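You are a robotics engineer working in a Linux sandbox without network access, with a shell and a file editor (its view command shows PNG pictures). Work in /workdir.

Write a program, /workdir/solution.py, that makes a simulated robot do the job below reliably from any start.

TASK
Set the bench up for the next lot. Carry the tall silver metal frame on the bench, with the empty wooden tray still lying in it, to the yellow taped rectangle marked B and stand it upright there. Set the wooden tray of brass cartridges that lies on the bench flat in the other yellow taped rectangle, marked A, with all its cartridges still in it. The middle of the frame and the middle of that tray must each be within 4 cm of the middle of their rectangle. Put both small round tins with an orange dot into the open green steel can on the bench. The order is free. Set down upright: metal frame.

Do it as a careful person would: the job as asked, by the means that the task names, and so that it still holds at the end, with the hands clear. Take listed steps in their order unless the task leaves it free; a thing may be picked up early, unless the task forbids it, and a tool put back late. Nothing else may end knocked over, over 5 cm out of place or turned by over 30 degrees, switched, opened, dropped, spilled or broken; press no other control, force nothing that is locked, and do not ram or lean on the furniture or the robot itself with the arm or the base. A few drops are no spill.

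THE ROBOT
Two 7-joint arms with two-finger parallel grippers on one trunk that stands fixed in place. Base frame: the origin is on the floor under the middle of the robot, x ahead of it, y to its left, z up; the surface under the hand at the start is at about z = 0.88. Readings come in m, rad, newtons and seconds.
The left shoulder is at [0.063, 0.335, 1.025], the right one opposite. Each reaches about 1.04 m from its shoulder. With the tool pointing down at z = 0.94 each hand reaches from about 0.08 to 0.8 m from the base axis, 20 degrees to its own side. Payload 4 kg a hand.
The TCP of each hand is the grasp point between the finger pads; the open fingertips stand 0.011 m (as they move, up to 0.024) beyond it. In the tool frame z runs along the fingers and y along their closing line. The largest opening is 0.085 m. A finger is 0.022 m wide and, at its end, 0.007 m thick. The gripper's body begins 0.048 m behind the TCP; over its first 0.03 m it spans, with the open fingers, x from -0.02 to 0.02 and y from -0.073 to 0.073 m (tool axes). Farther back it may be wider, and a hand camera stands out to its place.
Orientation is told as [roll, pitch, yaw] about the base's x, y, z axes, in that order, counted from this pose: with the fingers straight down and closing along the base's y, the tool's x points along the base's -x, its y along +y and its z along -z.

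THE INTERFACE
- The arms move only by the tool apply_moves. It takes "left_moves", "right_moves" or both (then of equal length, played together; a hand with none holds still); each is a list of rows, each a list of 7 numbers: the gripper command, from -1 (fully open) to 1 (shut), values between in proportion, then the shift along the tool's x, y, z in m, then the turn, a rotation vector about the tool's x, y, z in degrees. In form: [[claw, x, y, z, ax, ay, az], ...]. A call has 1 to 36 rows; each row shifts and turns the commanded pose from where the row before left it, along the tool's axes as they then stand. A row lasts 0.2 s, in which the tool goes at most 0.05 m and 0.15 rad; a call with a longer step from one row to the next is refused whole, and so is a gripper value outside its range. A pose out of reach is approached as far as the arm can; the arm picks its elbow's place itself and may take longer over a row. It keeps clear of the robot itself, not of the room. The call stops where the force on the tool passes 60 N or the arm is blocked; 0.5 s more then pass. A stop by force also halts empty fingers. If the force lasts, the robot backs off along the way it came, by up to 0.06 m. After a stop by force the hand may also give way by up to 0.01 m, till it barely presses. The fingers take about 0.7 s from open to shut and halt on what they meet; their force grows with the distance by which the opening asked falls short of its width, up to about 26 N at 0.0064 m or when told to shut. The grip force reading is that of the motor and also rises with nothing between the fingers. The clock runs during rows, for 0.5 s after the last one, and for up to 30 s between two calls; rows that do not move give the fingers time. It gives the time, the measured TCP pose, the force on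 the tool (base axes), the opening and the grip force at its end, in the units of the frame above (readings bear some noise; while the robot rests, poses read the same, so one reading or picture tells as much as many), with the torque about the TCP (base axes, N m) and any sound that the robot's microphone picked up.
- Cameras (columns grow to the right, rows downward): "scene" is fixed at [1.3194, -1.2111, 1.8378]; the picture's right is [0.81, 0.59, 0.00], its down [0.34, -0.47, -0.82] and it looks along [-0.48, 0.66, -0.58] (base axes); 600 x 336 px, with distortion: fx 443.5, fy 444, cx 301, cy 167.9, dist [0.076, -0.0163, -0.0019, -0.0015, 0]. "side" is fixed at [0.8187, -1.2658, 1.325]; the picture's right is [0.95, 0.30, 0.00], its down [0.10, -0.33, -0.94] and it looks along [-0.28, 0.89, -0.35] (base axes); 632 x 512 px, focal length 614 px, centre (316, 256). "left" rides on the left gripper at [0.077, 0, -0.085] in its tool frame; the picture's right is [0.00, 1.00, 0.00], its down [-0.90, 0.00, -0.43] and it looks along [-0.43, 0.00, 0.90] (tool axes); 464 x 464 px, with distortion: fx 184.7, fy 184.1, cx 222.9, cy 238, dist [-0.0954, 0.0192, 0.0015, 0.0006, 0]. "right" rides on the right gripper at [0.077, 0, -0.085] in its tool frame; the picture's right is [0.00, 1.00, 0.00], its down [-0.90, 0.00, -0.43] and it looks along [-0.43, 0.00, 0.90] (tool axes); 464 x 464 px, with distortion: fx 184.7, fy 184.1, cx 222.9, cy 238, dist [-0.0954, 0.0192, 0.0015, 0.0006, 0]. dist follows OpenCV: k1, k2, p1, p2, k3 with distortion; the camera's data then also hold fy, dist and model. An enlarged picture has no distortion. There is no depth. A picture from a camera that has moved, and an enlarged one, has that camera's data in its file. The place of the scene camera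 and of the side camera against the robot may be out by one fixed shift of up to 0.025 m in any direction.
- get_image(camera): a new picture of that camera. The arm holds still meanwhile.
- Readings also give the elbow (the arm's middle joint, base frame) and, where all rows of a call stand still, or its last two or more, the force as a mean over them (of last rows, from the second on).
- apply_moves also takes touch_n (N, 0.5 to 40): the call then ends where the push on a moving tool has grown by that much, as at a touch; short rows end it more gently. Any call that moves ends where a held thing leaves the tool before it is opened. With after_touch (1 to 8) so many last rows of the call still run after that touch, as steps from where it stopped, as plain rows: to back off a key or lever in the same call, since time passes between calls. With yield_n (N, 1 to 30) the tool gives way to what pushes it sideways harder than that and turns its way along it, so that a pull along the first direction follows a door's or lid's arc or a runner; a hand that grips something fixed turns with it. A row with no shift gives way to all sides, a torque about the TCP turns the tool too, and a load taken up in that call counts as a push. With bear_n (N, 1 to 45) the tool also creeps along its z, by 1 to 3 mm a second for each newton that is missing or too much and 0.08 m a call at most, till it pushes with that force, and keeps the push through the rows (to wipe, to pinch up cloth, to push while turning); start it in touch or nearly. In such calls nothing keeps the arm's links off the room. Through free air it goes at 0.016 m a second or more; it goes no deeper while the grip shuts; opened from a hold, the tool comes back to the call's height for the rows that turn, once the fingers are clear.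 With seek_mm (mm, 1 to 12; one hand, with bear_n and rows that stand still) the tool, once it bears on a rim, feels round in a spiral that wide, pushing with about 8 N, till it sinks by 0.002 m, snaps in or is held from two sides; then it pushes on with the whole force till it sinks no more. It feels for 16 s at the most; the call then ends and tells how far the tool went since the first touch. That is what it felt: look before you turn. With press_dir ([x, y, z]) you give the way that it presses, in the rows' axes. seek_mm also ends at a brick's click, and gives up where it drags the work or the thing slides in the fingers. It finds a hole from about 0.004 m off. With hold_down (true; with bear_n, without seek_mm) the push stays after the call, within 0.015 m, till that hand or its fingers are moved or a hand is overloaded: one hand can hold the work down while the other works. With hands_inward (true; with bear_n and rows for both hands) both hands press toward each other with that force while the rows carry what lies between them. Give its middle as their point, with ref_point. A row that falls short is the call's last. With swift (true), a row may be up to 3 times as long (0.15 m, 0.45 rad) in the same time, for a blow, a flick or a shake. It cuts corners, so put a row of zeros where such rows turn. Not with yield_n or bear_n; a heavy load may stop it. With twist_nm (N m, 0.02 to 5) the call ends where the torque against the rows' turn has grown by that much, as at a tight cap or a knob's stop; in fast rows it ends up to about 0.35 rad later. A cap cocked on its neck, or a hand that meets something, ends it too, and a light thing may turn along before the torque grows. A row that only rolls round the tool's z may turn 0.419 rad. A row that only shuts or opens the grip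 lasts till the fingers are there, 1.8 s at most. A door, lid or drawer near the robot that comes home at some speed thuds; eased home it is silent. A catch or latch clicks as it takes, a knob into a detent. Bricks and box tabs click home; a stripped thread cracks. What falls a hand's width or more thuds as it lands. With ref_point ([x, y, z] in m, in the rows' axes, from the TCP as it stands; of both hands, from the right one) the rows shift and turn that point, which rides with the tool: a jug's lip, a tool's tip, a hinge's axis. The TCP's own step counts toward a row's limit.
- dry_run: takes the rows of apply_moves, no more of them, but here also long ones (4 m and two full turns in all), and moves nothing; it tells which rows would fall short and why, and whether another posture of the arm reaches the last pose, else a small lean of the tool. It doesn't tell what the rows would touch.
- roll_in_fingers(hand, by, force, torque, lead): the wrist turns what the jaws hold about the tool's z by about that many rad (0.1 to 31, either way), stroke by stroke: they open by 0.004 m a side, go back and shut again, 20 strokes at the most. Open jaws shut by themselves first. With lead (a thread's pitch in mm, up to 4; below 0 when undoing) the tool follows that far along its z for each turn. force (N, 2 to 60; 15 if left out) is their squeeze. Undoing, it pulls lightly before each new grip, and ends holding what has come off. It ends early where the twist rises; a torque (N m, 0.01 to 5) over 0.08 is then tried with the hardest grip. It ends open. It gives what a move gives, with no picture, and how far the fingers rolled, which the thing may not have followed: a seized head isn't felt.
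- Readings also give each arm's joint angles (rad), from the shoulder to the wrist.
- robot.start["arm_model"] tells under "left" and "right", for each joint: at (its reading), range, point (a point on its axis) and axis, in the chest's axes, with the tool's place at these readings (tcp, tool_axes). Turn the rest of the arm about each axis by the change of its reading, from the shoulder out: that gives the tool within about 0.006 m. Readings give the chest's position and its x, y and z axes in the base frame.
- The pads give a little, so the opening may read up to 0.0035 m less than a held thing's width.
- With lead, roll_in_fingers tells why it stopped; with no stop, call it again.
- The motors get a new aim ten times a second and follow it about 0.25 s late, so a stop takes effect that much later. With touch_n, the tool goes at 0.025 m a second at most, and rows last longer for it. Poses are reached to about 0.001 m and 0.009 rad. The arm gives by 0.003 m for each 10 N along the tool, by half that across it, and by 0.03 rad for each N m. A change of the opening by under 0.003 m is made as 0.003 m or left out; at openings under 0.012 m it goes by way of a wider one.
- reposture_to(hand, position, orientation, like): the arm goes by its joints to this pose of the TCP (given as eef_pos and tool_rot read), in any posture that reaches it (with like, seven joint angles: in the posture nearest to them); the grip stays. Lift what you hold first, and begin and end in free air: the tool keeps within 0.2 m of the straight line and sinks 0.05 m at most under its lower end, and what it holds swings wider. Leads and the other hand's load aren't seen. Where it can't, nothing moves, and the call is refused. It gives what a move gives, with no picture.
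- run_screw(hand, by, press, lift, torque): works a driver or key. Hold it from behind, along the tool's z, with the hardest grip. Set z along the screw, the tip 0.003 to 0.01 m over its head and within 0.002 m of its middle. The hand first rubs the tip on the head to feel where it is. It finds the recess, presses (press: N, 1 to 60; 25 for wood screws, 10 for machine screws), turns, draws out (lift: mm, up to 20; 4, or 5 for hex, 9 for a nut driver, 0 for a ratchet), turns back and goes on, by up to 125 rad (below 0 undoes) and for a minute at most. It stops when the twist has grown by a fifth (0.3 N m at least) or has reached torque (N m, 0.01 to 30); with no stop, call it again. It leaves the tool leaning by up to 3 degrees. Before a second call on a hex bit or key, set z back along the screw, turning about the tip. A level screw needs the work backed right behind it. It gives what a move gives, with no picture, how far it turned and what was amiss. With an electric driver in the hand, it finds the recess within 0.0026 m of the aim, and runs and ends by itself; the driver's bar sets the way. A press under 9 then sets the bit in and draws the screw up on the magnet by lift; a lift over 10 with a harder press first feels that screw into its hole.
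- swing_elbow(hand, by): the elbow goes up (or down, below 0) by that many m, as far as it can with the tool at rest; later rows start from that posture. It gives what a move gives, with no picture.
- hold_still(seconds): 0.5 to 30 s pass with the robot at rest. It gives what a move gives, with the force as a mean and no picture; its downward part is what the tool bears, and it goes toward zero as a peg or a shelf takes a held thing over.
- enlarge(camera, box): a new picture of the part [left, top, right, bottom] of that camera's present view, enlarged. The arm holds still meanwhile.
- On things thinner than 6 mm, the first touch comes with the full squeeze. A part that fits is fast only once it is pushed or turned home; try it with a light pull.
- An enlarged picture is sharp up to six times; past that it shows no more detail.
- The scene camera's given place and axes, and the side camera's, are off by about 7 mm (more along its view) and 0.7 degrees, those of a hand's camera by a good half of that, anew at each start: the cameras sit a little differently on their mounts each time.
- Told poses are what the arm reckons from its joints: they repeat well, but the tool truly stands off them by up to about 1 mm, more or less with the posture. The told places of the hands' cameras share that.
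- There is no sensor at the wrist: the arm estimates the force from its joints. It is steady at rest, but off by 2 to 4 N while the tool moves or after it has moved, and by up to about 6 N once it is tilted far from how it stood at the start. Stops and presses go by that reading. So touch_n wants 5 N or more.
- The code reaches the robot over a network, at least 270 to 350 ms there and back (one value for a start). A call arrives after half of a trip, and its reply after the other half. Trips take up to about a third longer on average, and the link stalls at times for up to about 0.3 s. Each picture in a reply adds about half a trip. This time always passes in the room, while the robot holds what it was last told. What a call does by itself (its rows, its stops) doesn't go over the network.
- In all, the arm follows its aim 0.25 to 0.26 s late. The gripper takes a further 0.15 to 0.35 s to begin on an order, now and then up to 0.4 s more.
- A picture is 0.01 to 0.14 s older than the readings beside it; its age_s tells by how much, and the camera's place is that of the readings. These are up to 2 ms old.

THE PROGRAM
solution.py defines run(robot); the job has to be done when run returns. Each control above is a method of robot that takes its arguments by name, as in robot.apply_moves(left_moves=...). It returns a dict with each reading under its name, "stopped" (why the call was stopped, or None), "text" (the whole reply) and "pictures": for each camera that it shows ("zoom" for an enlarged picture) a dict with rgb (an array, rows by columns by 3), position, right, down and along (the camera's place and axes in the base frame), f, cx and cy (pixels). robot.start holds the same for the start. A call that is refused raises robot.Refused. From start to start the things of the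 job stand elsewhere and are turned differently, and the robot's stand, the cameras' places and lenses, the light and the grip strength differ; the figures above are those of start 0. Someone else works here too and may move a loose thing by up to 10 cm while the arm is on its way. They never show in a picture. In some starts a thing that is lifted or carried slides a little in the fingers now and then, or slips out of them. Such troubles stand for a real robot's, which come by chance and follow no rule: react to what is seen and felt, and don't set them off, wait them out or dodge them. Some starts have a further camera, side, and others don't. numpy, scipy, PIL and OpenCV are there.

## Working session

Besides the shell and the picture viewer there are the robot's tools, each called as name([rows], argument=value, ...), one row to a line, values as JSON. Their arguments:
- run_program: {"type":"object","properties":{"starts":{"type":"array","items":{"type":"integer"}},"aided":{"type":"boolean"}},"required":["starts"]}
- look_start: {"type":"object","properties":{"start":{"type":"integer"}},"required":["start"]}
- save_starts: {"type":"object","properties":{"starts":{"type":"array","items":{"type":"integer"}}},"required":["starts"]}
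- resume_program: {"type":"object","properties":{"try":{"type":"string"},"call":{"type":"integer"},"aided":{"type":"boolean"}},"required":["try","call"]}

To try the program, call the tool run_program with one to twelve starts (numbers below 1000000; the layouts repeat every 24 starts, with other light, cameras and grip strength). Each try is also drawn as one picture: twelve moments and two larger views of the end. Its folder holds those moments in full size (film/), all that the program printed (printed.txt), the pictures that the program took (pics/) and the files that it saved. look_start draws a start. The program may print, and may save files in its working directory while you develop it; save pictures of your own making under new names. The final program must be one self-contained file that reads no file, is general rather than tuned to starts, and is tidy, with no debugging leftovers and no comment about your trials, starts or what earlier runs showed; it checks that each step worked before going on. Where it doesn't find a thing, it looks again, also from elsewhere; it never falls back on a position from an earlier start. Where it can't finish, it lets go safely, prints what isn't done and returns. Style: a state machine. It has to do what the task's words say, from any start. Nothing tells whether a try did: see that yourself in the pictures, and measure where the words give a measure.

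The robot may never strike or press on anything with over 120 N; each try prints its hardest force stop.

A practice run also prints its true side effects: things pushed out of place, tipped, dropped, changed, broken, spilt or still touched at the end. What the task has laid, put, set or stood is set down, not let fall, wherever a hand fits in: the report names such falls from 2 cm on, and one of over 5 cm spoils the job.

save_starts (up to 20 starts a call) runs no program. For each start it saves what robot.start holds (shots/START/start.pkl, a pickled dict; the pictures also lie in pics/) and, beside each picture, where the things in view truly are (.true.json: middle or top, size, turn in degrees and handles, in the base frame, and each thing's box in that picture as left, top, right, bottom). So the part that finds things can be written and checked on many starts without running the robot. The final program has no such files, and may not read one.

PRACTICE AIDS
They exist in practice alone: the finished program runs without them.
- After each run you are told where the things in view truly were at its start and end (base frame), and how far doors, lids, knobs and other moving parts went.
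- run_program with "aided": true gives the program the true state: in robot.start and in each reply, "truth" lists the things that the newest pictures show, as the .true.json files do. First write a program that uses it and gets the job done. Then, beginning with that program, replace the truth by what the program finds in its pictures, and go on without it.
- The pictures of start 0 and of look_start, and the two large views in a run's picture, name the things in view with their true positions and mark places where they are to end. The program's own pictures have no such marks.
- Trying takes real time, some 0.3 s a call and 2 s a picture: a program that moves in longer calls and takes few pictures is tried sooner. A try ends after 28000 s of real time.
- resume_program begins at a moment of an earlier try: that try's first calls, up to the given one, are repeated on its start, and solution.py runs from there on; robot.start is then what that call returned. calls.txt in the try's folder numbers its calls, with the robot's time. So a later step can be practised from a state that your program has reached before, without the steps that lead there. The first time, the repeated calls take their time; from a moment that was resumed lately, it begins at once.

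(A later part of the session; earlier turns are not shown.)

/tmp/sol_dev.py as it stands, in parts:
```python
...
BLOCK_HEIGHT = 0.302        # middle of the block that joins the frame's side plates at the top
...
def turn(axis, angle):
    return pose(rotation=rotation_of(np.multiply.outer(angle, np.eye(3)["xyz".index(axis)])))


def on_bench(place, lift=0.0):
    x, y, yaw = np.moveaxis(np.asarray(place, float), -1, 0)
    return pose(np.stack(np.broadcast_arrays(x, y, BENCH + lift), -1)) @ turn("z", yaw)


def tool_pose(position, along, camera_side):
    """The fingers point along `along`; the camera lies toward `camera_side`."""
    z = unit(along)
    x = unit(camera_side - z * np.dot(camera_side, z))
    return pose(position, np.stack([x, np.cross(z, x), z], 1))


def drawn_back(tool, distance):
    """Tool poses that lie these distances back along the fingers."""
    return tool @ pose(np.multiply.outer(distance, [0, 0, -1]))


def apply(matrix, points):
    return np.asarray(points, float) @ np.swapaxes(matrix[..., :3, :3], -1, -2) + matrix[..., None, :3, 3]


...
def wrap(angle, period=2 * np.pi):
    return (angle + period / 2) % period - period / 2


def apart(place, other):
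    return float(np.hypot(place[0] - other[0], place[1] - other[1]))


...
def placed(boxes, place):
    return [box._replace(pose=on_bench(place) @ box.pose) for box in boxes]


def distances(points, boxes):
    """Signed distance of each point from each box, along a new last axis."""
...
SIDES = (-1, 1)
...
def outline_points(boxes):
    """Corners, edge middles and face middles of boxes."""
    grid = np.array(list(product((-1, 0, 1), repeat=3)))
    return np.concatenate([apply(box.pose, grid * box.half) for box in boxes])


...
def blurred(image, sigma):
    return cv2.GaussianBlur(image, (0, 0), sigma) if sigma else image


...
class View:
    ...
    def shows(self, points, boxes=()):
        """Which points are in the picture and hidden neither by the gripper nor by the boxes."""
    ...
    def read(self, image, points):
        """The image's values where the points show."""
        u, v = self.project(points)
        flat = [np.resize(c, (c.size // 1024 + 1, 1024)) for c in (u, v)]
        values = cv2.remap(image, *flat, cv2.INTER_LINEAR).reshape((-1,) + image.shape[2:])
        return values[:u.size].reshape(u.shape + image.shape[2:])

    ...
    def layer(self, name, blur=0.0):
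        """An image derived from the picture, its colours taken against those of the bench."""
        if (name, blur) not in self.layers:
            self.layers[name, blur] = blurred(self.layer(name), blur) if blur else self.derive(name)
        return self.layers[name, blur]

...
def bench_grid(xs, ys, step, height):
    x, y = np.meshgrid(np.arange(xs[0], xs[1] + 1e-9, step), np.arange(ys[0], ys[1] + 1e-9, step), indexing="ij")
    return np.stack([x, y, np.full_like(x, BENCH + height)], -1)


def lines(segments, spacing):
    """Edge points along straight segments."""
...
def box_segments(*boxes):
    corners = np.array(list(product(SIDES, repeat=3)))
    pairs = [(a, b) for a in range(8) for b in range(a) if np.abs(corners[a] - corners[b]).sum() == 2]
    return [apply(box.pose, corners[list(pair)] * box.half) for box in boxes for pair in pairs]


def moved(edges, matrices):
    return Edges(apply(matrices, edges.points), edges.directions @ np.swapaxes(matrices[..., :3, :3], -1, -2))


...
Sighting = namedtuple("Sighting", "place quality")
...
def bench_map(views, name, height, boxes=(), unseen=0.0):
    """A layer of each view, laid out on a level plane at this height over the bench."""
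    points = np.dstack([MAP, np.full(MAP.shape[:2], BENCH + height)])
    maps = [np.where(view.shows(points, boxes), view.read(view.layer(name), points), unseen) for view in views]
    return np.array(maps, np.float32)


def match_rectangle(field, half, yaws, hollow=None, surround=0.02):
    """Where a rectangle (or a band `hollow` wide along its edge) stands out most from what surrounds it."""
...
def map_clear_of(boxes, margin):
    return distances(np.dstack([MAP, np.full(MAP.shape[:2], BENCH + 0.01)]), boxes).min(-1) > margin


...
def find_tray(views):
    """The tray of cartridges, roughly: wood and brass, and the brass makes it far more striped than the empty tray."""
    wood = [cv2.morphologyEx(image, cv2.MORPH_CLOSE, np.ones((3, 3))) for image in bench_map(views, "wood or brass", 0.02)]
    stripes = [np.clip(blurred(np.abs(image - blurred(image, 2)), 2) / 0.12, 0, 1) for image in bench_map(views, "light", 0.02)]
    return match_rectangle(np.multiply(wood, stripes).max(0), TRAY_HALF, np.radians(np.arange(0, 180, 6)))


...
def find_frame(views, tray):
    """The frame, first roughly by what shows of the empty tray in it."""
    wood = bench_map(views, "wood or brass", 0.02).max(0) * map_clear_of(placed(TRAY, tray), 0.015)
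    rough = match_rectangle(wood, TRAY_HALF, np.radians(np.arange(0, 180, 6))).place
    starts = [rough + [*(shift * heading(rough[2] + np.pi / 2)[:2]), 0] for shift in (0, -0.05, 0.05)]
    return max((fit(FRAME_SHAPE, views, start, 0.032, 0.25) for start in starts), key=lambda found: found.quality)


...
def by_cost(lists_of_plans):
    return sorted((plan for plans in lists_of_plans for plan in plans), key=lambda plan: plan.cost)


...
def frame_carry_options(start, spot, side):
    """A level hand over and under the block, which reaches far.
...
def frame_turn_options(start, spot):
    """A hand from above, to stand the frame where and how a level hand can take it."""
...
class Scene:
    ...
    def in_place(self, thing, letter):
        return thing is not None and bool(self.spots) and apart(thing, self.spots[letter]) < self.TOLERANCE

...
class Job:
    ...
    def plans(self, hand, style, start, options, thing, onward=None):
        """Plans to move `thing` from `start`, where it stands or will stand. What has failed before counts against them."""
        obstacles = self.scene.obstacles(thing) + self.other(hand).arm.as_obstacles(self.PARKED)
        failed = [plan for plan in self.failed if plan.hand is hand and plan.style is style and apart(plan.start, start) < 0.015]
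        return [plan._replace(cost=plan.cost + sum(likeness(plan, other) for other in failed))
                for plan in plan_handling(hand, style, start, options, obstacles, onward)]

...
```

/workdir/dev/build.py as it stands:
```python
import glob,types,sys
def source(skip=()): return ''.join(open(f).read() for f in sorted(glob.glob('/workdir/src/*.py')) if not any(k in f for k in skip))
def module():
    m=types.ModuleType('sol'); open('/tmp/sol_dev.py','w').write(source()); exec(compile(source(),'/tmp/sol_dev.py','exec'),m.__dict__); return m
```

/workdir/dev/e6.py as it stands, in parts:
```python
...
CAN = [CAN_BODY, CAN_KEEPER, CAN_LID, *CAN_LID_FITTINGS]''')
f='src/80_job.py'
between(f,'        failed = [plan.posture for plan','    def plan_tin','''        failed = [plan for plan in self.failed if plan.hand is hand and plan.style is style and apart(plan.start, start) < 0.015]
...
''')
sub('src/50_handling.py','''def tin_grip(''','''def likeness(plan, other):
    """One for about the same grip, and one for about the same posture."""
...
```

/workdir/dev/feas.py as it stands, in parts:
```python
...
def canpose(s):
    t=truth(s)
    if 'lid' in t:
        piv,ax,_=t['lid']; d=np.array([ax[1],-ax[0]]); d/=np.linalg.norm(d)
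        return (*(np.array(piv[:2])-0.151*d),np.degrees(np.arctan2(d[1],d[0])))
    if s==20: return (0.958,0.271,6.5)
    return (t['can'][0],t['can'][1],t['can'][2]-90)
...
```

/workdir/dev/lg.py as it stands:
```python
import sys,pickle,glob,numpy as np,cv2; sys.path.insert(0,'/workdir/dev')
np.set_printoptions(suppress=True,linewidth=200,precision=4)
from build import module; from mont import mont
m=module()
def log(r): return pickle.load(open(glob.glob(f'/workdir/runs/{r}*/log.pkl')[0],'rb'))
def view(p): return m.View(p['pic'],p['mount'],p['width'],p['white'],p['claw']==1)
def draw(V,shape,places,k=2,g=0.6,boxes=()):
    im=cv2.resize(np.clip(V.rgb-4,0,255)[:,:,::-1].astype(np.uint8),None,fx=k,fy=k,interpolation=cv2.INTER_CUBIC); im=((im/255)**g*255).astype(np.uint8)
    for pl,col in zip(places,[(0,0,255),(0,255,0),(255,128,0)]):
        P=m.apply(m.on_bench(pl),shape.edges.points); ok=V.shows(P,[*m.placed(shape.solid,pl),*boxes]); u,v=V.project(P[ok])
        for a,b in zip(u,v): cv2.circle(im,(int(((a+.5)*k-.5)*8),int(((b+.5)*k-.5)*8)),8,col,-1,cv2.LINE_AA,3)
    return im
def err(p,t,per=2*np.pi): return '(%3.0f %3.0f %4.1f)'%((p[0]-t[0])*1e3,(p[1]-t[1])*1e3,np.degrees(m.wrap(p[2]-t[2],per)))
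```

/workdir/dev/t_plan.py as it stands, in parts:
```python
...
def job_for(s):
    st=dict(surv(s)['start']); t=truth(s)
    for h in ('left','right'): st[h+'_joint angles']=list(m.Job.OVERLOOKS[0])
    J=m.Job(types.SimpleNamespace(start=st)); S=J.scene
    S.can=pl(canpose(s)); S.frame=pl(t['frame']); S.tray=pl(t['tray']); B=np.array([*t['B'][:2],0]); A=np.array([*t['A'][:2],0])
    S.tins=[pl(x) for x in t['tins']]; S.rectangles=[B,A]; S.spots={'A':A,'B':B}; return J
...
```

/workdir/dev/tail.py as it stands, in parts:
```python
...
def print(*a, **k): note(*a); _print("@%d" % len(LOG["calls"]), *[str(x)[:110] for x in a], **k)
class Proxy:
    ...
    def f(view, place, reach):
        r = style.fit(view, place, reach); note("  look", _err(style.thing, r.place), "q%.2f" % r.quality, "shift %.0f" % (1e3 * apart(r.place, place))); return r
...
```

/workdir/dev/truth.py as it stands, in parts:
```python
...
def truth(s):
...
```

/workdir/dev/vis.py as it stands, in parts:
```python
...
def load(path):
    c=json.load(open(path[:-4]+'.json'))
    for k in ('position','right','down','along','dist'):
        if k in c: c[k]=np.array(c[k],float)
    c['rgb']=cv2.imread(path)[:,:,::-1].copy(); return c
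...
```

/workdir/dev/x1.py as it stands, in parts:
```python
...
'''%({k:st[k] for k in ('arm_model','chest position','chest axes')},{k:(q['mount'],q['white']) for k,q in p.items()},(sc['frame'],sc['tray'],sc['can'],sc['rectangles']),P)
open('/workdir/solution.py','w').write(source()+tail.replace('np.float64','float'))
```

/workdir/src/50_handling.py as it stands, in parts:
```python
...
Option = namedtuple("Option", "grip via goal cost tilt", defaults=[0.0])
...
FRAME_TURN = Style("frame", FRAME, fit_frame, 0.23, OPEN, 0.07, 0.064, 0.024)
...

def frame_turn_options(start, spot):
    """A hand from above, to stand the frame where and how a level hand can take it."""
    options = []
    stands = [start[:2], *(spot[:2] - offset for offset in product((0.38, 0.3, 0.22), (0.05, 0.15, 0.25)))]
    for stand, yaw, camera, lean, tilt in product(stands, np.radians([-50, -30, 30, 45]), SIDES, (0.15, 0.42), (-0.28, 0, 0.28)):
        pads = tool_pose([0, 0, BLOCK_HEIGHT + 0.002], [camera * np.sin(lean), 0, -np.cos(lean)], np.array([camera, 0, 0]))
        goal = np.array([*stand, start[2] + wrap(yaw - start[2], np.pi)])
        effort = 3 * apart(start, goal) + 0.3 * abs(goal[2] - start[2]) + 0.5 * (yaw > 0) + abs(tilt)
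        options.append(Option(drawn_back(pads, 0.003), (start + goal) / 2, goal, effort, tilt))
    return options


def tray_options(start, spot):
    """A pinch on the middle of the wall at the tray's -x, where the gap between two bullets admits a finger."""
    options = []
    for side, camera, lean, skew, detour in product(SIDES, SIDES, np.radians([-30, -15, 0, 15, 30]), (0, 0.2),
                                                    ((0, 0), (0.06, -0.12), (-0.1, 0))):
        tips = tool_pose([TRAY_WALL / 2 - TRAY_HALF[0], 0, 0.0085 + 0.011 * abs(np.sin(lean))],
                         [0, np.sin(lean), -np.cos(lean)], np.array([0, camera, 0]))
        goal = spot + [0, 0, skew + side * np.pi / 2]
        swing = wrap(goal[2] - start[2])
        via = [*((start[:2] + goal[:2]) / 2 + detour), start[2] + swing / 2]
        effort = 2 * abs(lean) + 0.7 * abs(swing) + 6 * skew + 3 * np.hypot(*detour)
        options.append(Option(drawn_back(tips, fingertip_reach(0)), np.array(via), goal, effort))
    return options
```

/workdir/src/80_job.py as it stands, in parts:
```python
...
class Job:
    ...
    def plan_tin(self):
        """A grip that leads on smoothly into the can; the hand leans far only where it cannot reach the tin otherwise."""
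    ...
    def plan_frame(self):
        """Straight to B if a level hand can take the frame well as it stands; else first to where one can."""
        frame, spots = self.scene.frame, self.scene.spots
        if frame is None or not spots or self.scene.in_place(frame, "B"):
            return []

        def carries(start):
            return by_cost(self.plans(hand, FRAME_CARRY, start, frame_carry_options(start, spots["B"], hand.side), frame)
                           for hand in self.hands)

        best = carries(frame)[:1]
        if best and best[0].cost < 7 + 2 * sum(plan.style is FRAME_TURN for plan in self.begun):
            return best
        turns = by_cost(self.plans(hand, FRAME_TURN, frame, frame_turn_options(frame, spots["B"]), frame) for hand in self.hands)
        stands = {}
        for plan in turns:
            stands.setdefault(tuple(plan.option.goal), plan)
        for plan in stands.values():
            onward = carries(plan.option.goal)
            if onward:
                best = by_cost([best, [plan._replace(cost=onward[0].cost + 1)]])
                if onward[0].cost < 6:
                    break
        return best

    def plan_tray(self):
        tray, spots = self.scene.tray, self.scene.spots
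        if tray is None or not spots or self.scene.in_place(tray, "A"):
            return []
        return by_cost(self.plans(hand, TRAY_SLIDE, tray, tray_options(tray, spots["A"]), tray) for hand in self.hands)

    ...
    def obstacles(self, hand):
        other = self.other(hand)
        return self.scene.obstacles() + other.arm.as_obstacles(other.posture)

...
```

```bash
cd /workdir/dev; cat > t_p1.py <<'EOF'
from t_plan import *
L=log('032_start120'); p=[p for p in L['pics'] if p['state']=='grasp' and p['style'][0]=='tray'][0]; sc=p['scene']
J=job_for(0); S=J.scene; S.tins=[]
S.frame,S.tray,S.can,S.spots,S.rectangles=sc['frame'],sc['tray'],sc['can'],sc['spots'],sc['rectangles']; print(sc)
turns=m.by_cost(J.plans(h,m.FRAME_TURN,S.frame,m.frame_turn_options(S.frame,S.spots['B']),S.frame) for h in J.hands)
st={}
for t in turns: st.setdefault(tuple(np.round(t.option.goal,3)),[]).append(t)
for g,ts in st.items():
    c=m.by_cost(J.plans(h,m.FRAME_CARRY,ts[0].option.goal,m.frame_carry_options(ts[0].option.goal,S.spots['B'],h.side),S.frame) for h in J.hands)
    print(np.array(g),len(ts),ts[0].hand.name,round(ts[0].cost,1),len(c),c and round(c[0].cost,1))
print('all stands')
for g in sorted({tuple(np.round(o.goal,3)) for o in m.frame_turn_options(S.frame,S.spots['B'])}):
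    g=np.array(g); c=m.by_cost(J.plans(h,m.FRAME_CARRY,g,m.frame_carry_options(g,S.spots['B'],h.side),S.frame) for h in J.hands)
    opts=[o for o in m.frame_turn_options(S.frame,S.spots['B']) if np.abs(o.goal-g).max()<1e-3]
    t=m.by_cost(J.plans(h,m.FRAME_TURN,S.frame,opts,S.frame) for h in J.hands)
    print(g,'turn',len(t),t and (t[0].hand.name,round(t[0].cost,1)),'carry',len(c),c and (c[0].hand.name,round(c[0].cost,1)))
EOF
OMP_NUM_THREADS=1 python3 t_p1.py | sed 's/np.float64//g'
```

```text
{'frame': array([ 0.3738, -0.2636,  1.5431]), 'tray': array([ 0.4633, -0.6755,  2.1206]), 'can': array([0.8794, 0.2088, 0.0741]), 'tins': [], 'inside': [array([-0.057, -0.023,  0.017]), array([-0.003,  0.022,  0.017])], 'place': array([ 0.4633, -0.6755,  2.1206]), 'rectangles': [array([0.75 , 0.015, 0.   ]), array([ 0.75, -0.25,  0.  ])], 'spots': {'B': array([0.75 , 0.015, 0.   ]), 'A': array([ 0.75, -0.25,  0.  ])}}
[ 0.374 -0.264  2.269] 8 right 2.2 0 []
[ 0.37  -0.235  2.269] 26 right 2.3 0 []
[ 0.374 -0.264  2.618] 15 right 2.3 0 []
[ 0.37  -0.235  2.618] 12 right 2.5 0 []
[ 0.45  -0.235  2.269] 10 right 2.5 0 []
[ 0.374 -0.264  0.785] 18 right 2.5 0 []
[ 0.45  -0.235  2.618] 5 right 2.5 0 []
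[ 0.37  -0.135  2.269] 35 right 2.6 0 []
[ 0.37  -0.235  0.785] 5 right 2.6 0 []
[ 0.374 -0.264  0.524] 2 right 2.6 0 []
[ 0.45  -0.135  2.269] 19 right 2.7 0 []
[ 0.37  -0.135  2.618] 12 right 2.7 0 []
[ 0.37  -0.235  0.524] 1 right 2.7 0 []
[ 0.53  -0.235  2.269] 5 right 2.7 0 []
[ 0.45  -0.235  0.785] 4 right 2.8 0 []
[ 0.45  -0.135  2.618] 13 right 2.8 0 []
[ 0.53  -0.235  2.618] 4 right 2.8 0 []
[ 0.45  -0.235  0.524] 2 right 2.9 0 []
[ 0.45  -0.035  2.269] 9 left 3.3 0 []
[ 0.53  -0.135  2.269] 19 left 3.3 0 []
[ 0.53  -0.035  2.269] 11 left 3.4 0 []
[ 0.37  -0.035  2.269] 5 left 3.8 0 []
all stands
[ 0.37  -0.235  0.524] turn 120 ('right', (2.7)) carry 0 []
[ 0.37  -0.235  0.785] turn 120 ('right', (2.6)) carry 0 []
[ 0.37  -0.235  2.269] turn 131 ('right', (2.3)) carry 0 []
[ 0.37  -0.235  2.618] turn 92 ('right', (2.4)) carry 0 []
[ 0.37  -0.135  0.524] turn 120 ('right', (3.2)) carry 0 []
[ 0.37  -0.135  0.785] turn 120 ('right', (2.9)) carry 0 []
[ 0.37  -0.135  2.269] turn 145 ('right', (2.6)) carry 0 []
[ 0.37  -0.135  2.618] turn 104 ('right', (2.7)) carry 0 []
[ 0.37  -0.035  0.524] turn 96 ('right', (3.6)) carry 0 []
[ 0.37  -0.035  0.785] turn 148 ('right', (3.4)) carry 0 []
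[ 0.37  -0.035  2.269] turn 156 ('right', (2.9)) carry 0 []
[ 0.37  -0.035  2.618] turn 112 ('right', (3.0)) carry 0 []
[ 0.374 -0.264  0.524] turn 120 ('right', (2.6)) carry 0 []
[ 0.374 -0.264  0.785] turn 120 ('right', (2.5)) carry 0 []
[ 0.374 -0.264  2.269] turn 95 ('right', (2.2)) carry 0 []
[ 0.374 -0.264  2.618] turn 91 ('right', (2.3)) carry 0 []
[ 0.45  -0.235  0.524] turn 120 ('right', (2.8)) carry 0 []
[ 0.45  -0.235  0.785] turn 120 ('right', (2.7)) carry 0 []
[ 0.45  -0.235  2.269] turn 79 ('right', (2.4)) carry 0 []
[ 0.45  -0.235  2.618] turn 61 ('right', (2.5)) carry 0 []
[ 0.45  -0.135  0.524] turn 120 ('right', (3.2)) carry 81 ('left', (6.5))
[ 0.45  -0.135  0.785] turn 120 ('right', (3.0)) carry 0 []
[ 0.45  -0.135  2.269] turn 108 ('right', (2.7)) carry 0 []
[ 0.45  -0.135  2.618] turn 90 ('right', (2.7)) carry 0 []
[ 0.45  -0.035  0.524] turn 96 ('right', (3.4)) carry 81 ('left', (6.1))
[ 0.45  -0.035  0.785] turn 120 ('right', (3.2)) carry 0 []
[ 0.45  -0.035  2.269] turn 64 ('left', (3.3)) carry 0 []
[ 0.45  -0.035  2.618] turn 77 ('right', (3.2)) carry 0 []
[ 0.53  -0.235  0.524] turn 120 ('right', (3.1)) carry 48 ('left', (5.7))
[ 0.53  -0.235  0.785] turn 120 ('right', (3.0)) carry 0 []
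[ 0.53  -0.235  2.269] turn 67 ('right', (2.7)) carry 0 []
[ 0.53  -0.235  2.618] turn 55 ('right', (2.8)) carry 0 []
[ 0.53  -0.135  0.524] turn 110 ('right', (3.4)) carry 117 ('left', (5.7))
[ 0.53  -0.135  0.785] turn 107 ('right', (3.1)) carry 0 []
[ 0.53  -0.135  2.269] turn 93 ('right', (3.0)) carry 0 []
[ 0.53  -0.135  2.618] turn 57 ('right', (3.0)) carry 0 []
[ 0.53  -0.035  0.524] turn 67 ('right', (3.7)) carry 92 ('left', (5.6))
[ 0.53  -0.035  0.785] turn 84 ('right', (3.6)) carry 29 ('left', (6.4))
[ 0.53  -0.035  2.269] turn 49 ('left', (3.4)) carry 0 []
[ 0.53  -0.035  2.618] turn 73 ('right', (3.4)) carry 0 []
```

```bash
cd /workdir/dev; python3 - <<'EOF'
from t_plan import *
for s in range(24):
    t=truth(s); B=np.array(t['B'][:2]); c=canpose(s)
    print(s,B,'can',np.round(np.array(c[:2])-B,3),round(c[2]),'frame',np.round(np.array(t['frame'][:2])-B,2),t['frame'][2],'tray',np.round(np.array(t['tray'][:2])-B,2),'tins',np.round(np.array(t['tins'])-B,2).tolist())
EOF
```

```text
0 [0.75 0.02] can [0.124 0.191] 4 frame [-0.37 -0.28] 88.0 tray [-0.28 -0.69] tins [[-0.33, 0.36], [-0.42, 0.27]]
1 [0.8  0.07] can [0.   0.24] 0 frame [-0.29 -0.03] 30.0 tray [-0.16 -0.6 ] tins [[-0.32, 0.24], [-0.24, 0.43]]
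2 [0.75 0.07] can [0.   0.24] 0 frame [-0.33  0.  ] 53.0 tray [-0.35 -0.51] tins [[-0.38, 0.19], [-0.42, 0.27]]
3 [0.8  0.02] can [0.   0.24] 0 frame [-0.26 -0.01] 71.0 tray [-0.33 -0.44] tins [[-0.39, 0.33], [-0.24, 0.43]]
4 [0.8  0.07] can [0.   0.24] 0 frame [-0.28 -0.05] -96.0 tray [-0.19 -0.7 ] tins [[-0.3, 0.17], [-0.28, 0.34]]
5 [0.75 0.07] can [0.   0.24] 0 frame [-0.32 -0.01] -134.0 tray [-0.23 -0.6 ] tins [[-0.26, 0.34], [-0.38, 0.22]]
6 [0.8  0.12] can [-0.057  0.205] 5 frame [-0.31 -0.08] -16.0 tray [-0.21 -0.56] tins [[-0.29, 0.35], [-0.31, 0.15]]
7 [0.75 0.07] can [0.029 0.236] 179 frame [-0.34 -0.02] 10.0 tray [-0.35 -0.51] tins [[-0.28, 0.27], [-0.3, 0.39]]
8 [0.8  0.07] can [0.   0.24] 0 frame [-0.38 -0.28] 4.0 tray [-0.24 -0.54] tins [[-0.19, 0.03], [-0.34, 0.04]]
9 [0.75 0.07] can [0.   0.24] 0 frame [-0.35 -0.27] 36.0 tray [-0.33 -0.54] tins [[-0.35, -0.01], [-0.37, 0.29]]
10 [0.8  0.07] can [0.022 0.197] -178 frame [-0.31 -0.26] -72.0 tray [-0.24 -0.54] tins [[-0.31, 0.06], [-0.37, 0.42]]
11 [0.8  0.12] can [0.037 0.208] -4 frame [-0.27 -0.08] -28.0 tray [-0.1  -0.52] tins [[-0.27, 0.3], [-0.32, 0.06]]
12 [0.85 0.07] can [0.   0.24] 0 frame [-0.31 -0.16] -54.0 tray [-0.19 -0.63] tins [[-0.23, 0.35], [-0.4, 0.38]]
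13 [0.8  0.12] can [-0.014  0.222] -5 frame [-0.38 -0.  ] -133.0 tray [-0.21 -0.56] tins [[-0.4, 0.3], [-0.31, 0.47]]
14 [0.8  0.12] can [0.   0.24] 0 frame [-0.35 -0.2 ] 164.0 tray [-0.13 -0.59] tins [[-0.37, 0.09], [-0.37, 0.37]]
15 [0.75 0.02] can [0.   0.24] 0 frame [-0.35 -0.21] -37.0 tray [-0.28 -0.52] tins [[-0.41, -0.01], [-0.27, 0.12]]
16 [0.8  0.07] can [-0.063  0.208] -173 frame [-0.34 -0.23] 84.0 tray [-0.33 -0.64] tins [[-0.32, 0.09], [-0.25, 0.41]]
17 [0.75 0.07] can [0.058 0.194] -2 frame [-0.31 -0.18] 1.0 tray [-0.33 -0.65] tins [[-0.28, 0.02], [-0.28, 0.34]]
18 [0.85 0.07] can [0.   0.24] 0 frame [-0.22  0.  ] -175.0 tray [-0.13 -0.63] tins [[-0.38, -0.01], [-0.25, 0.39]]
19 [0.8  0.07] can [0.05  0.216] 175 frame [-0.31 -0.09] -134.0 tray [-0.21 -0.68] tins [[-0.32, 0.11], [-0.28, 0.21]]
20 [0.85 0.07] can [0.108 0.201] 6 frame [-0.21  0.02] 9.0 tray [-0.14 -0.66] tins [[-0.4, -0.07], [-0.34, 0.3]]
21 [0.8  0.07] can [-0.018  0.208] -6 frame [-0.36 -0.3 ] 116.0 tray [-0.04 -0.48] tins [[-0.28, 0.03], [-0.23, 0.12]]
22 [0.8  0.07] can [0.   0.24] 0 frame [-0.34 -0.01] 68.0 tray [-0.26 -0.38] tins [[-0.24, 0.17], [-0.3, 0.48]]
23 [0.75 0.07] can [0.099 0.208] -1 frame [-0.23 -0.18] 174.0 tray [-0.18 -0.64] tins [[-0.27, 0.1], [-0.38, 0.31]]
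```

```bash
cd /workdir; python3 - <<'EOF'
def sub(f,a,b):
    s=open(f).read(); assert s.count(a)==1,(f,a,s.count(a)); open(f,'w').write(s.replace(a,b))
s=open('src/50_handling.py').read()
a=s.index('def frame_turn_options'); b=s.index('def tray_options')
s=s[:a]+'''def frame_stands(start, spot):
    """Places from which a level hand may be able to take the frame on to the spot, the handiest first."""
    middles = [start[:2], *(spot[:2] - offset for offset in product((0.38, 0.3, 0.22), (0.05, 0.15, 0.25)))]
    stands = [np.array([*middle, start[2] + wrap(yaw - start[2], np.pi)])
              for middle, yaw in product(middles, np.radians([-50, -30, 30, 45]))]
    return sorted(stands, key=lambda stand: 3 * apart(start, stand) + 0.3 * abs(stand[2] - start[2]) + 0.5 * (np.tan(stand[2]) > 0))


def frame_turn_options(start, stand):
    """A hand from above, to stand the frame where and how a level hand can take it."""
    options = []
    for camera, lean, tilt in product(SIDES, (0.15, 0.42), (-0.28, 0, 0.28)):
        pads = tool_pose([0, 0, BLOCK_HEIGHT + 0.002], [camera * np.sin(lean), 0, -np.cos(lean)], np.array([camera, 0, 0]))
        options.append(Option(drawn_back(pads, 0.003), (start + stand) / 2, stand, abs(tilt), tilt))
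    return options


'''+s[b:]
open('src/50_handling.py','w').write(s)
s=open('src/80_job.py').read()
a=s.index('        turns = by_cost(self.plans(hand, FRAME_TURN'); b=s.index('    def plan_tray')
s=s[:a]+'''        for stand in frame_stands(frame, spots["B"]):
            onward = carries(stand)
            turns = onward and by_cost(self.plans(hand, FRAME_TURN, frame, frame_turn_options(frame, stand), frame)
                                       for hand in self.hands)
            if turns:
                best = by_cost([best, [turns[0]._replace(cost=onward[0].cost + 1)]])
                if onward[0].cost < 6:
                    break
        return best

'''+s[b:]
open('src/80_job.py','w').write(s)
EOF
cd dev; cat > t_rand.py <<'EOF'
from t_plan import *
def clash(model,p,boxes,gap):
    return m.distances(m.apply(m.on_bench(p),m.outline_points(model)),boxes).min()<gap if boxes else False
def rand_job(seed):
    r=np.random.default_rng(seed); J=job_for(seed%24); S=J.scene
    if seed<1000:
        n=lambda p:p+r.normal(0,1,3)*[.003,.003,.01]
        S.frame,S.tray,S.can=n(S.frame),n(S.tray),n(S.can); d=np.array([*r.choice([-.005,0,.005],2),0]); S.spots={k:v+d for k,v in S.spots.items()}; S.rectangles=[S.spots['B'],S.spots['A']]
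        return J,r
    B=np.array([r.choice([.75,.8,.8,.85]),r.choice([.02,.07,.07,.12]),0]); A=B-[0,.27,0]; S.spots={'A':A,'B':B}; S.rectangles=[B,A]
    S.can=B+([0,.24,0] if r.random()<.3 else [r.uniform(-.07,.125),r.uniform(.19,.24),np.radians(r.uniform(-7,7))+np.pi*(r.random()<.25)])
    fix=m.placed(m.CAN,S.can)+m.placed(m.FITTINGS,B); ext=0.06*(seed>=5000)
    while 1:
        S.frame=B+[r.uniform(-.39,-.2+ext),r.uniform(-.31-ext,.03+ext),r.uniform(-np.pi,np.pi)]
        S.tray=B+[r.uniform(-.36,-.04),r.uniform(-.7-ext,-.38+ext),r.uniform(-np.pi,np.pi)]
        if not clash(m.FRAME_HULL,S.frame,fix,.02) and not clash(m.TRAY,S.tray,fix+m.placed(m.FRAME_HULL,S.frame),.03) and not clash(m.FRAME_HULL,S.frame,m.placed(m.TRAY,S.tray),.03): break
    S.tins=[]
    while len(S.tins)<2:
        t=B+[r.uniform(-.43,-.19),r.uniform(-.07,.5),0]
        if m.distances(m.on_bench(t,0.01)[:3,3],S.obstacles()).min()>(0.075-ext/2): S.tins.append(t)
    return J,r
def play(J,r,tins=True):
    S=J.scene; out=[]; t0=time.time()
    if not tins: S.tins=[]
    for step in range(9):
        P=J.plan_tin() or J.plan_frame() or J.plan_tray()
        if not P: break
        p=P[0]; J.begun.append(p); n=r.normal(0,1,3)*[.004,.004,.02]
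        if p.style is m.TIN_PICK: S.tins=[t for t in S.tins if t is not p.start]; out.append('tin %.1f'%p.cost)
        elif p.style is m.TRAY_SLIDE: S.tray=p.option.goal+n; out.append('tray %s %.1f'%(p.hand.name[0],p.cost))
        else:
            S.frame=p.option.goal+n; out.append('%s %s %.1f'%('turn' if p.style is m.FRAME_TURN else 'carry',p.hand.name[0],p.cost)+(' (%.2f %.2f %.0f)'%(*(S.frame-S.spots['B'])[:2],np.degrees(m.wrap(S.frame[2],np.pi))) if p.style is m.FRAME_TURN else ' sk%.0f'%np.degrees(m.wrap(S.frame[2]-np.pi/2,np.pi))))
    bad=['TINS']*bool(S.tins)+['FRAME']*(not S.in_place(S.frame,'B'))+['TRAY']*(not S.in_place(S.tray,'A'))
    return ' '.join(bad),' | '.join(out)+' %.0fs'%(time.time()-t0)
def desc(S): B=S.spots['B']; f=lambda p:'(%.2f %.2f %.0f)'%(*(p-B)[:2],np.degrees(m.wrap(p[2]))); return 'B(%.2f %.2f) can%s fr%s tr%s'%(*B[:2],f(S.can),f(S.frame),f(S.tray))
if __name__=='__main__':
    a=sys.argv[1]; seeds=range(*map(int,a.split(':'))) if ':' in a else map(int,a.split(','))
    for s in seeds:
        J,r=rand_job(s); d=desc(J.scene); bad,o=play(J,r,'notins' not in sys.argv)
        print(s,'FAIL '+bad if bad else 'ok',d,o,flush=True)
EOF
export OMP_NUM_THREADS=1 OPENBLAS_NUM_THREADS=1; (timeout 560 python3 t_rand.py 0:24 notins > ../v/r1.txt 2>&1 &  timeout 560 python3 t_rand.py 1000:1030 notins > ../v/r2.txt 2>&1; wait); cut -d')' -f5- ../v/r1.txt | paste <(cut -d' ' -f1,2 ../v/r1.txt) -; cat ../v/r2.txt
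```

```text
0 ok	 turn r 6.9 (-0.22 -0.15 27) | carry l 6.0 sk-33 | tray r 2.4 26s
1 ok	 carry l 4.0 sk-27 | tray r 2.8 3s
2 ok	 turn l 6.4 (-0.32 -0.00 -30) | carry r 5.4 sk32 | tray r 3.2 6s
3 ok	 turn r 5.3 (-0.24 -0.02 45) | carry l 4.3 sk-26 | tray r 3.2 14s
4 ok	 turn l 5.5 (-0.27 -0.04 -30) | carry r 4.4 sk29 | tray r 3.1 5s
5 ok	 turn l 6.5 (-0.32 -0.03 -31) | carry r 5.6 sk30 | tray r 2.7 5s
6 ok	 carry r 5.3 sk31 | tray r 3.5 2s
7 ok	 turn l 6.6 (-0.34 -0.01 -30) | carry r 5.6 sk33 | tray r 3.3 6s
8 ok	 carry l 4.3 sk-25 | tray r 2.6 2s
9 ok	 turn r 6.9 (-0.39 -0.14 -30) | carry r 6.2 sk32 | tray r 2.5 13s
10 ok	 turn l 7.4 (-0.30 -0.05 -30) | carry r 6.5 sk19 | tray r 2.1 23s
11 ok	 carry r 5.2 sk27 | tray r 1.9 2s
12 ok	 carry r 5.5 sk18 | tray r 2.8 2s
13 ok	 turn r 5.6 (-0.36 -0.02 30) | carry l 4.6 sk-21 | tray r 3.3 10s
14 ok	 carry r 6.4 sk26 | tray r 2.3 2s
15 ok	 carry r 5.6 sk32 | tray r 3.0 2s
16 ok	 turn l 6.7 (-0.35 -0.23 -30) | carry r 6.3 sk27 | tray r 2.9 5s
17 ok	 turn r 6.9 (-0.31 -0.17 28) | carry l 6.0 sk-27 | tray r 2.4 14s
18 ok	 carry l 6.3 sk-39 | tray r 3.7 3s
19 ok	 turn r 6.5 (-0.31 -0.09 -30) | carry r 5.5 sk27 | tray r 3.1 4s
20 ok	 turn l 6.0 (-0.22 0.02 -31) | carry r 4.9 sk19 | tray r 5.7 4s
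21 ok	 turn r 6.9 (-0.38 -0.25 28) | carry l 5.4 sk-19 | tray r 2.1 15s
22 ok	 turn l 5.8 (-0.34 -0.01 -28) | carry r 4.7 sk25 | tray r 3.1 4s
23 ok	 turn r 6.8 (-0.23 -0.18 -30) | carry r 5.8 sk32 | tray r 1.9 5s
1000 ok B(0.75 0.07) can(0.02 0.20 -180) fr(-0.34 -0.05 19) tr(-0.08 -0.44 -91) turn l 7.8 (-0.22 -0.05 -28) | turn l 7.8 (-0.22 -0.05 -32) | carry r 6.6 sk26 | tray r 3.2 53s
1001 ok B(0.85 0.07) can(0.00 0.24 0) fr(-0.35 -0.02 -153) tr(-0.30 -0.50 -145) carry l 3.9 sk-21 | tray r 3.2 3s
1002 ok B(0.80 0.07) can(0.08 0.21 -2) fr(-0.32 0.03 -78) tr(-0.35 -0.70 114) turn l 6.7 (-0.33 0.03 -30) | carry r 5.8 sk25 | tray r 2.3 4s
1003 ok B(0.80 0.02) can(0.00 0.24 0) fr(-0.30 -0.09 91) tr(-0.13 -0.59 35) turn l 5.5 (-0.30 -0.09 -32) | carry r 4.6 sk33 | tray r 2.6 6s
1004 ok B(0.80 0.02) can(0.00 0.24 0) fr(-0.36 -0.18 43) tr(-0.09 -0.66 22) turn r 6.0 (-0.36 -0.18 -29) | carry r 5.4 sk28 | tray r 2.7 4s
1005 ok B(0.80 0.02) can(-0.01 0.22 5) fr(-0.36 -0.14 78) tr(-0.25 -0.40 -119) turn l 6.9 (-0.37 -0.15 -31) | carry r 6.2 sk26 | tray r 2.9 5s
1006 ok B(0.80 0.07) can(-0.01 0.20 4) fr(-0.31 -0.19 63) tr(-0.20 -0.42 98) turn r 6.8 (-0.30 -0.15 30) | carry l 5.8 sk-23 | tray r 2.0 21s
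1007 ok B(0.75 0.02) can(0.06 0.20 1) fr(-0.24 -0.12 170) tr(-0.09 -0.51 -98) turn r 7.3 (-0.23 -0.05 29) | carry l 6.2 sk-27 | tray r 2.4 33s
1008 ok B(0.80 0.02) can(-0.03 0.24 7) fr(-0.31 -0.30 -83) tr(-0.24 -0.64 -108) turn r 6.1 (-0.31 -0.31 -51) | carry r 4.8 sk30 | tray r 2.8 3s
1009 ok B(0.80 0.02) can(-0.06 0.20 5) fr(-0.22 -0.02 49) tr(-0.21 -0.40 -90) carry l 5.8 sk-26 | tray r 2.3 1s
1010 ok B(0.80 0.02) can(0.11 0.24 5) fr(-0.31 -0.12 -150) tr(-0.15 -0.62 134) carry l 4.2 sk-24 | tray r 3.2 2s
1011 ok B(0.80 0.07) can(-0.03 0.19 -6) fr(-0.31 0.02 175) tr(-0.19 -0.69 -47) turn l 6.6 (-0.31 0.03 30) | carry l 5.6 sk-24 | tray r 3.0 8s
1012 ok B(0.80 0.07) can(-0.02 0.23 -0) fr(-0.33 -0.09 142) tr(-0.20 -0.60 -59) carry r 5.3 sk33 | tray r 3.3 3s
1013 ok B(0.75 0.12) can(0.00 0.24 0) fr(-0.26 -0.16 76) tr(-0.28 -0.53 25) turn l 6.2 (-0.27 -0.16 -28) | carry r 5.2 sk41 | tray r 2.9 6s
1014 ok B(0.80 0.07) can(0.11 0.24 -180) fr(-0.23 -0.09 30) tr(-0.18 -0.46 -13) carry l 5.9 sk-33 | tray r 3.2 3s
1015 ok B(0.80 0.07) can(0.06 0.19 173) fr(-0.32 -0.07 -67) tr(-0.26 -0.62 -134) turn l 7.8 (-0.30 -0.05 -30) | carry r 6.7 sk20 | tray r 4.5 34s
1016 ok B(0.80 0.02) can(-0.00 0.22 -1) fr(-0.21 -0.11 72) tr(-0.13 -0.59 -176) turn r 5.8 (-0.21 -0.11 45) | carry l 4.8 sk-21 | tray r 3.6 14s
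1017 ok B(0.85 0.12) can(0.12 0.22 -6) fr(-0.27 -0.15 -67) tr(-0.31 -0.60 141) turn l 6.1 (-0.27 -0.16 -51) | carry r 4.8 sk27 | tray r 3.2 4s
1018 ok B(0.85 0.07) can(0.10 0.23 0) fr(-0.34 -0.11 -6) tr(-0.15 -0.44 63) carry r 6.1 sk32 | tray r 2.8 3s
1019 ok B(0.80 0.02) can(0.02 0.23 -4) fr(-0.21 -0.01 172) tr(-0.05 -0.62 5) carry r 6.0 sk40 | tray r 3.0 2s
1020 ok B(0.85 0.07) can(0.00 0.24 0) fr(-0.38 -0.07 -148) tr(-0.22 -0.54 16) carry l 4.1 sk-22 | tray r 3.4 2s
1021 ok B(0.75 0.07) can(0.00 0.24 0) fr(-0.31 -0.06 102) tr(-0.34 -0.56 164) turn l 6.0 (-0.31 -0.06 -30) | carry r 5.0 sk32 | tray r 2.9 5s
1022 FAIL TRAY B(0.85 0.02) can(0.05 0.22 0) fr(-0.24 -0.18 -130) tr(-0.12 -0.57 135) carry l 5.4 sk-14 1s
1023 ok B(0.80 0.07) can(0.11 0.23 5) fr(-0.37 -0.22 73) tr(-0.11 -0.58 -122) turn l 6.6 (-0.38 -0.22 -30) | carry r 5.5 sk34 | tray r 2.8 5s
1024 ok B(0.80 0.07) can(0.00 0.24 0) fr(-0.32 -0.01 45) tr(-0.35 -0.42 112) carry l 5.3 sk-27 | tray r 2.3 2s
1025 ok B(0.80 0.12) can(-0.04 0.20 -3) fr(-0.27 -0.31 38) tr(-0.08 -0.63 123) carry l 5.2 sk-13 | tray r 2.9 2s
1026 ok B(0.80 0.02) can(-0.03 0.19 1) fr(-0.21 -0.28 71) tr(-0.28 -0.57 105) turn r 7.0 (-0.22 -0.25 30) | carry l 5.9 sk-20 | tray r 2.2 28s
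1027 ok B(0.80 0.02) can(0.04 0.19 6) fr(-0.32 -0.27 -165) tr(-0.09 -0.54 63) turn r 7.1 (-0.22 -0.16 -50) | carry r 6.1 sk19 | tray r 2.2 23s
1028 ok B(0.80 0.12) can(0.06 0.20 5) fr(-0.20 -0.16 57) tr(-0.28 -0.54 -84) turn r 5.7 (-0.20 -0.15 45) | carry l 4.7 sk-20 | tray r 2.9 7s
1029 ok B(0.80 0.12) can(-0.06 0.20 -2) fr(-0.35 -0.10 -177) tr(-0.31 -0.41 123) turn r 6.2 (-0.35 -0.10 30) | carry l 5.2 sk-19 | tray r 2.4 13s
```

```bash
cd /workdir/dev; export OMP_NUM_THREADS=1 OPENBLAS_NUM_THREADS=1; nohup python3 t_rand.py 1030:1150 > ../v/r3.txt 2>&1 &
cd /workdir/dev; cat > mkset.py <<'EOF'
"""Survey picture sets with the truth of frame and tray, from all dev logs."""
from lg import *; from truth import truth; import re
pl=lambda p:np.array([p[0],p[1],np.radians(p[2])])
out=[]
for f in sorted(glob.glob('/workdir/runs/*/log.pkl')):
    run=f.split('/')[3]
    try: L=pickle.load(open(f,'rb'))
    except Exception as e: print(run,e); continue
    s=int(run.split('start')[1].split('_')[0]); t=truth(s); P=L['pics']
    if not P or 'scene' not in P[0]: continue
    frame,tray=pl(t['frame']),pl(t['tray']); fm=tm=False; last=None; i=0; cur=None
    while i<len(P):
        p=P[i]
        if p['state']=='grasp' and p['style']:
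            fm|=p['style'][0]=='frame'; tm|=p['style'][0]=='tray'
        if p['state']=='survey' and not p['zoom'] and p['hand']=='left' and p['scene']['frame'] is None and p['scene']['can'] is None and p['scene']['tray'] is None:
            j=i
            while j<len(P) and P[j]['state']=='survey' and (j<i+2 or P[j]['zoom']): j+=1
            grp=P[i:j]; i=j
            if len(grp)<2 or grp[1]['hand']!='right': continue
            T=grp[1]['truth']; later=grp[-1]['scene']
            fr=T['frame'][0] if T['frame'] else (frame if not fm else later['frame']); tr=T['tray'][0] if T['tray'] else (tray if not tm else later['tray'])
            key=None if fr is None else (tuple(np.round(fr/[.02,.02,.1])),tm)
            if fr is None or key==last: continue
            last=key; out.append(dict(run=run,n=p['n'],pics=grp[:2],frame=fr,tray=tr,moved=(fm,tm))); continue
        i+=1
print(len(out),sum(not o['moved'][0] for o in out)); pickle.dump(out,open('/workdir/v/survey_set.pkl','wb'))
EOF
python3 mkset.py; ls -la ../v/survey_set.pkl
```

```text
252 85
-rw-r--r-- 1 agent agent 326296023 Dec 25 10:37 ../v/survey_set.pkl
```

```bash
cd /workdir/dev; export OMP_NUM_THREADS=1 OPENBLAS_NUM_THREADS=1; cat > t_fs.py <<'EOF'
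from lg import *; import time
cv2.setNumThreads(1)
D=pickle.load(open('/workdir/v/survey_set.pkl','rb')); R=[]
for d in D:
    V=[view(p) for p in d['pics']]; t0=time.time(); tray=m.find_tray(V)
    wood=m.bench_map(V,"wood or brass",0.02).max(0)*m.map_clear_of(m.placed(m.TRAY,tray.place),0.015)
    rough=m.match_rectangle(wood,m.TRAY_HALF,np.radians(np.arange(0,180,6)))
    fr=m.find_frame(V,tray.place); dt=time.time()-t0
    e=lambda p,t:(m.apart(p,t),abs(m.wrap(p[2]-t[2],np.pi)))
    row=(*e(rough.place,d['frame']),*e(fr.place,d['frame']),fr.quality,*(e(tray.place,d['tray']) if d['tray'] is not None else (0,0)),dt); R.append(row)
    if row[0]>0.05 or row[1]>0.2 or row[2]>0.015 or row[4]<0.3 or row[5]>0.025 or row[6]>0.12: print(d['run'],d['n'],d['moved'],np.round(row,3),flush=True)
R=np.array(R); print(np.percentile(R,[0,5,50,95,100],axis=0))
EOF
timeout 570 python3 t_fs.py
```

```text
016_start2 67 (True, False) [0.063 0.07  0.003 0.001 0.4   0.019 0.017 1.139]
017_start20 483 (True, False) [0.05  0.349 0.005 0.001 0.476 0.002 0.035 1.454]
017_start20 547 (True, True) [0.053 0.349 0.004 0.005 0.472 0.002 0.035 1.432]
017_start7 11 (False, False) [0.034 0.349 0.002 0.004 0.453 0.018 0.035 1.332]
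020_start24 161 (True, True) [0.    0.07  0.004 0.022 0.448 0.028 0.017 1.457]
020_start28 13 (False, False) [0.014 0.209 0.003 0.001 0.501 0.003 0.017 1.464]
021_start31 167 (True, False) [0.072 1.361 0.051 1.522 0.11  0.013 0.035 1.112]
021_start33 12 (False, False) [0.011 0.105 0.005 0.01  0.385 0.074 1.344 1.267]
021_start33 133 (True, False) [0.002 0.    0.002 0.006 0.442 0.012 0.122 1.312]
021_start36 120 (True, False) [0.057 0.367 0.005 0.013 0.401 0.005 0.052 1.374]
021_start36 144 (True, True) [0.058 0.052 0.005 0.01  0.389 0.022 0.    1.453]
021_start38 115 (True, False) [0.062 0.419 0.004 0.016 0.438 0.001 0.017 1.408]
021_start38 139 (True, True) [0.062 0.419 0.004 0.007 0.442 0.003 0.    1.425]
022_start42 383 (True, False) [0.077 0.122 0.002 0.005 0.397 0.016 0.017 1.251]
022_start42 455 (True, True) [0.074 0.122 0.003 0.001 0.395 0.013 0.105 1.272]
022_start45 171 (True, False) [0.053 0.367 0.005 0.011 0.449 0.007 0.035 1.211]
022_start45 195 (True, True) [0.053 0.367 0.005 0.011 0.435 0.009 0.    1.209]
022_start68 147 (True, False) [0.05  0.332 0.004 0.001 0.425 0.007 0.07  1.237]
022_start68 171 (True, True) [0.05  0.332 0.004 0.002 0.432 0.014 0.105 1.22 ]
026_start31 11 (False, False) [0.029 0.244 0.004 0.023 0.373 0.013 0.035 1.045]
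026_start34 182 (True, False) [0.057 0.332 0.001 0.011 0.428 0.005 0.035 1.211]
026_start34 206 (True, True) [0.061 0.332 0.001 0.007 0.422 0.017 0.    1.167]
026_start40 13 (False, False) [0.05  0.314 0.006 0.012 0.387 0.007 0.035 0.925]
026_start42 148 (True, False) [0.071 0.087 0.003 0.016 0.399 0.016 0.017 1.158]
026_start42 172 (True, True) [0.071 0.087 0.002 0.006 0.398 0.006 0.    1.211]
026_start68 172 (True, False) [0.05  0.314 0.003 0.004 0.441 0.007 0.035 1.212]
026_start68 196 (True, True) [0.05  0.314 0.004 0.005 0.426 0.011 0.087 1.196]
027_start31 11 (False, False) [0.029 0.244 0.001 0.006 0.412 0.013 0.035 1.014]
027_start33 13 (False, False) [0.004 0.    0.004 0.    0.395 0.079 1.344 1.022]
028_start33 13 (False, False) [0.011 0.105 0.004 0.003 0.39  0.079 1.344 1.011]
029_start100 12 (False, False) [0.054 0.838 0.126 1.172 0.101 0.003 0.017 1.1  ]
029_start102 120 (True, False) [0.051 0.063 0.    0.    0.476 0.003 0.    1.201]
029_start102 144 (True, True) [0.051 0.066 0.    0.    0.469 0.012 0.009 1.268]
029_start103 12 (False, False) [0.031 0.244 0.004 0.009 0.444 0.011 0.035 1.089]
029_start97 119 (True, False) [0.063 0.048 0.    0.    0.4   0.009 0.052 1.266]
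029_start97 143 (True, True) [0.063 0.051 0.    0.    0.396 0.014 0.001 1.19 ]
030_start108 180 (True, False) [0.06  0.318 0.    0.    0.494 0.008 0.052 1.297]
030_start108 204 (True, True) [0.06  0.318 0.    0.    0.485 0.004 0.004 1.213]
030_start110 171 (True, False) [0.055 0.486 0.    0.    0.462 0.005 0.017 1.263]
030_start110 194 (True, True) [0.055 0.484 0.    0.    0.466 0.006 0.    1.226]
030_start114 129 (True, False) [0.066 0.181 0.    0.    0.489 0.004 0.017 1.238]
030_start114 153 (True, True) [0.066 0.073 0.    0.    0.483 0.011 0.001 1.15 ]
030_start115 255 (True, True) [0.051 0.041 0.    0.    0.49  0.007 0.01  1.233]
030_start117 194 (True, False) [0.052 0.367 0.    0.    0.437 0.008 0.035 1.194]
030_start117 218 (True, True) [0.052 0.37  0.    0.    0.428 0.007 0.003 1.203]
032_start120 106 (False, True) [0.004 0.035 0.002 0.007 0.389 0.025 0.    0.978]
032_start124 13 (False, False) [0.073 1.571 0.026 1.282 0.104 0.009 0.017 1.188]
032_start124 176 (False, True) [0.06  1.571 0.021 1.211 0.11  0.005 0.    1.214]
[[0.     0.     0.     0.     0.101  0.001  0.     0.9154]
 [0.0018 0.     0.     0.     0.375  0.001  0.     1.0266]
 [0.0085 0.0401 0.0019 0.003  0.4412 0.0067 0.0349 1.2091]
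 [0.0614 0.3569 0.0058 0.0188 0.4971 0.0182 0.0873 1.4859]
 [0.0772 1.5708 0.1258 1.5218 0.518  0.0787 1.3439 1.6452]]
```

```bash
cd /workdir/dev; export OMP_NUM_THREADS=1 OPENBLAS_NUM_THREADS=1; cat > t_top.py <<'EOF'
from lg import *; import time
from itertools import product
cv2.setNumThreads(1)
def level_edges(view, points, boxes=()):
    light = view.read(view.layer("light"), points)
    dx, dy = np.gradient(light)
    slope = np.hypot(dx, dy) + 1e-6
    return (dx + 1j * dy) ** 2 * view.shows(points, boxes) / (slope * (slope + 0.015 * (m.blurred(light, 6) + 0.3)))
TOPS=[e for e in m.box_segments(m.FRAME_BLOCK,*m.FRAME_ENDS) if e[:,2].min()>0.32]
def cands(views,step=0.003,sig=1.0,dyaw=4,K=6):
    top=m.lines(TOPS,step); pts=m.bench_grid((0.25,1.0),(-0.65,0.65),step,0.3295)
    F=sum(level_edges(v,pts) for v in views)/len(views); F=[m.blurred(np.float32(x),sig) for x in (F.real,F.imag)]
    yaws=np.radians(np.arange(0,180,dyaw)); R=[]; n=int(0.1/step)
    for yaw in yaws:
        e=m.moved(top,m.turn('z',yaw)); k=np.zeros((2*n+1,2*n+1),complex); c=np.round(e.points[:,:2]/step).astype(int)+n
        np.add.at(k,tuple(c.T),-(e.directions[:,0]+1j*e.directions[:,1])**2/len(c))
        R.append(cv2.filter2D(F[0],-1,k.real)+cv2.filter2D(F[1],-1,k.imag))
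    R=np.array(R); best=R.max(0); peaks=(best==cv2.dilate(best,np.ones((9,9))))&(best>0.05)
    cells=sorted(zip(*np.nonzero(peaks)),key=lambda c:-best[c])[:K]
    return [m.Sighting(np.array([*pts[c][:2],yaws[R[:,c[0],c[1]].argmax()]]),best[c]) for c in cells]
if __name__=='__main__':
  D=pickle.load(open('/workdir/v/survey_set.pkl','rb')); R=[]
  for d in D:
    V=[view(p) for p in d['pics']]; t0=time.time(); C=cands(V,K=12); dt=time.time()-t0
    ok=[m.apart(c.place,d['frame'])<0.014 and abs(m.wrap(c.place[2]-d['frame'][2],np.pi))<0.1 for c in C]
    rank=ok.index(True) if any(ok) else 99; q=C[rank].quality if any(ok) else 0; o=max(c.quality for c,k in zip(C,ok) if not k)
    R.append((rank,q,o,dt))
    if rank>0: print(d['run'],d['n'],np.round(d['frame'],2),rank,round(q,2),round(o,2),np.round(C[0].place,2),flush=True)
  print(np.percentile(R,[0,5,50,95,100],axis=0))
EOF
timeout 570 python3 t_top.py | tail -50; grep -c . ../v/r3.txt; grep FAIL ../v/r3.txt
```

```text
[[0.     0.3105 0.1707 0.3766]
 [0.     0.3587 0.1838 0.3999]
 [0.     0.4503 0.2145 0.4138]
 [0.     0.5114 0.273  0.4528]
 [0.     0.5734 0.3144 0.4641]]
32
```

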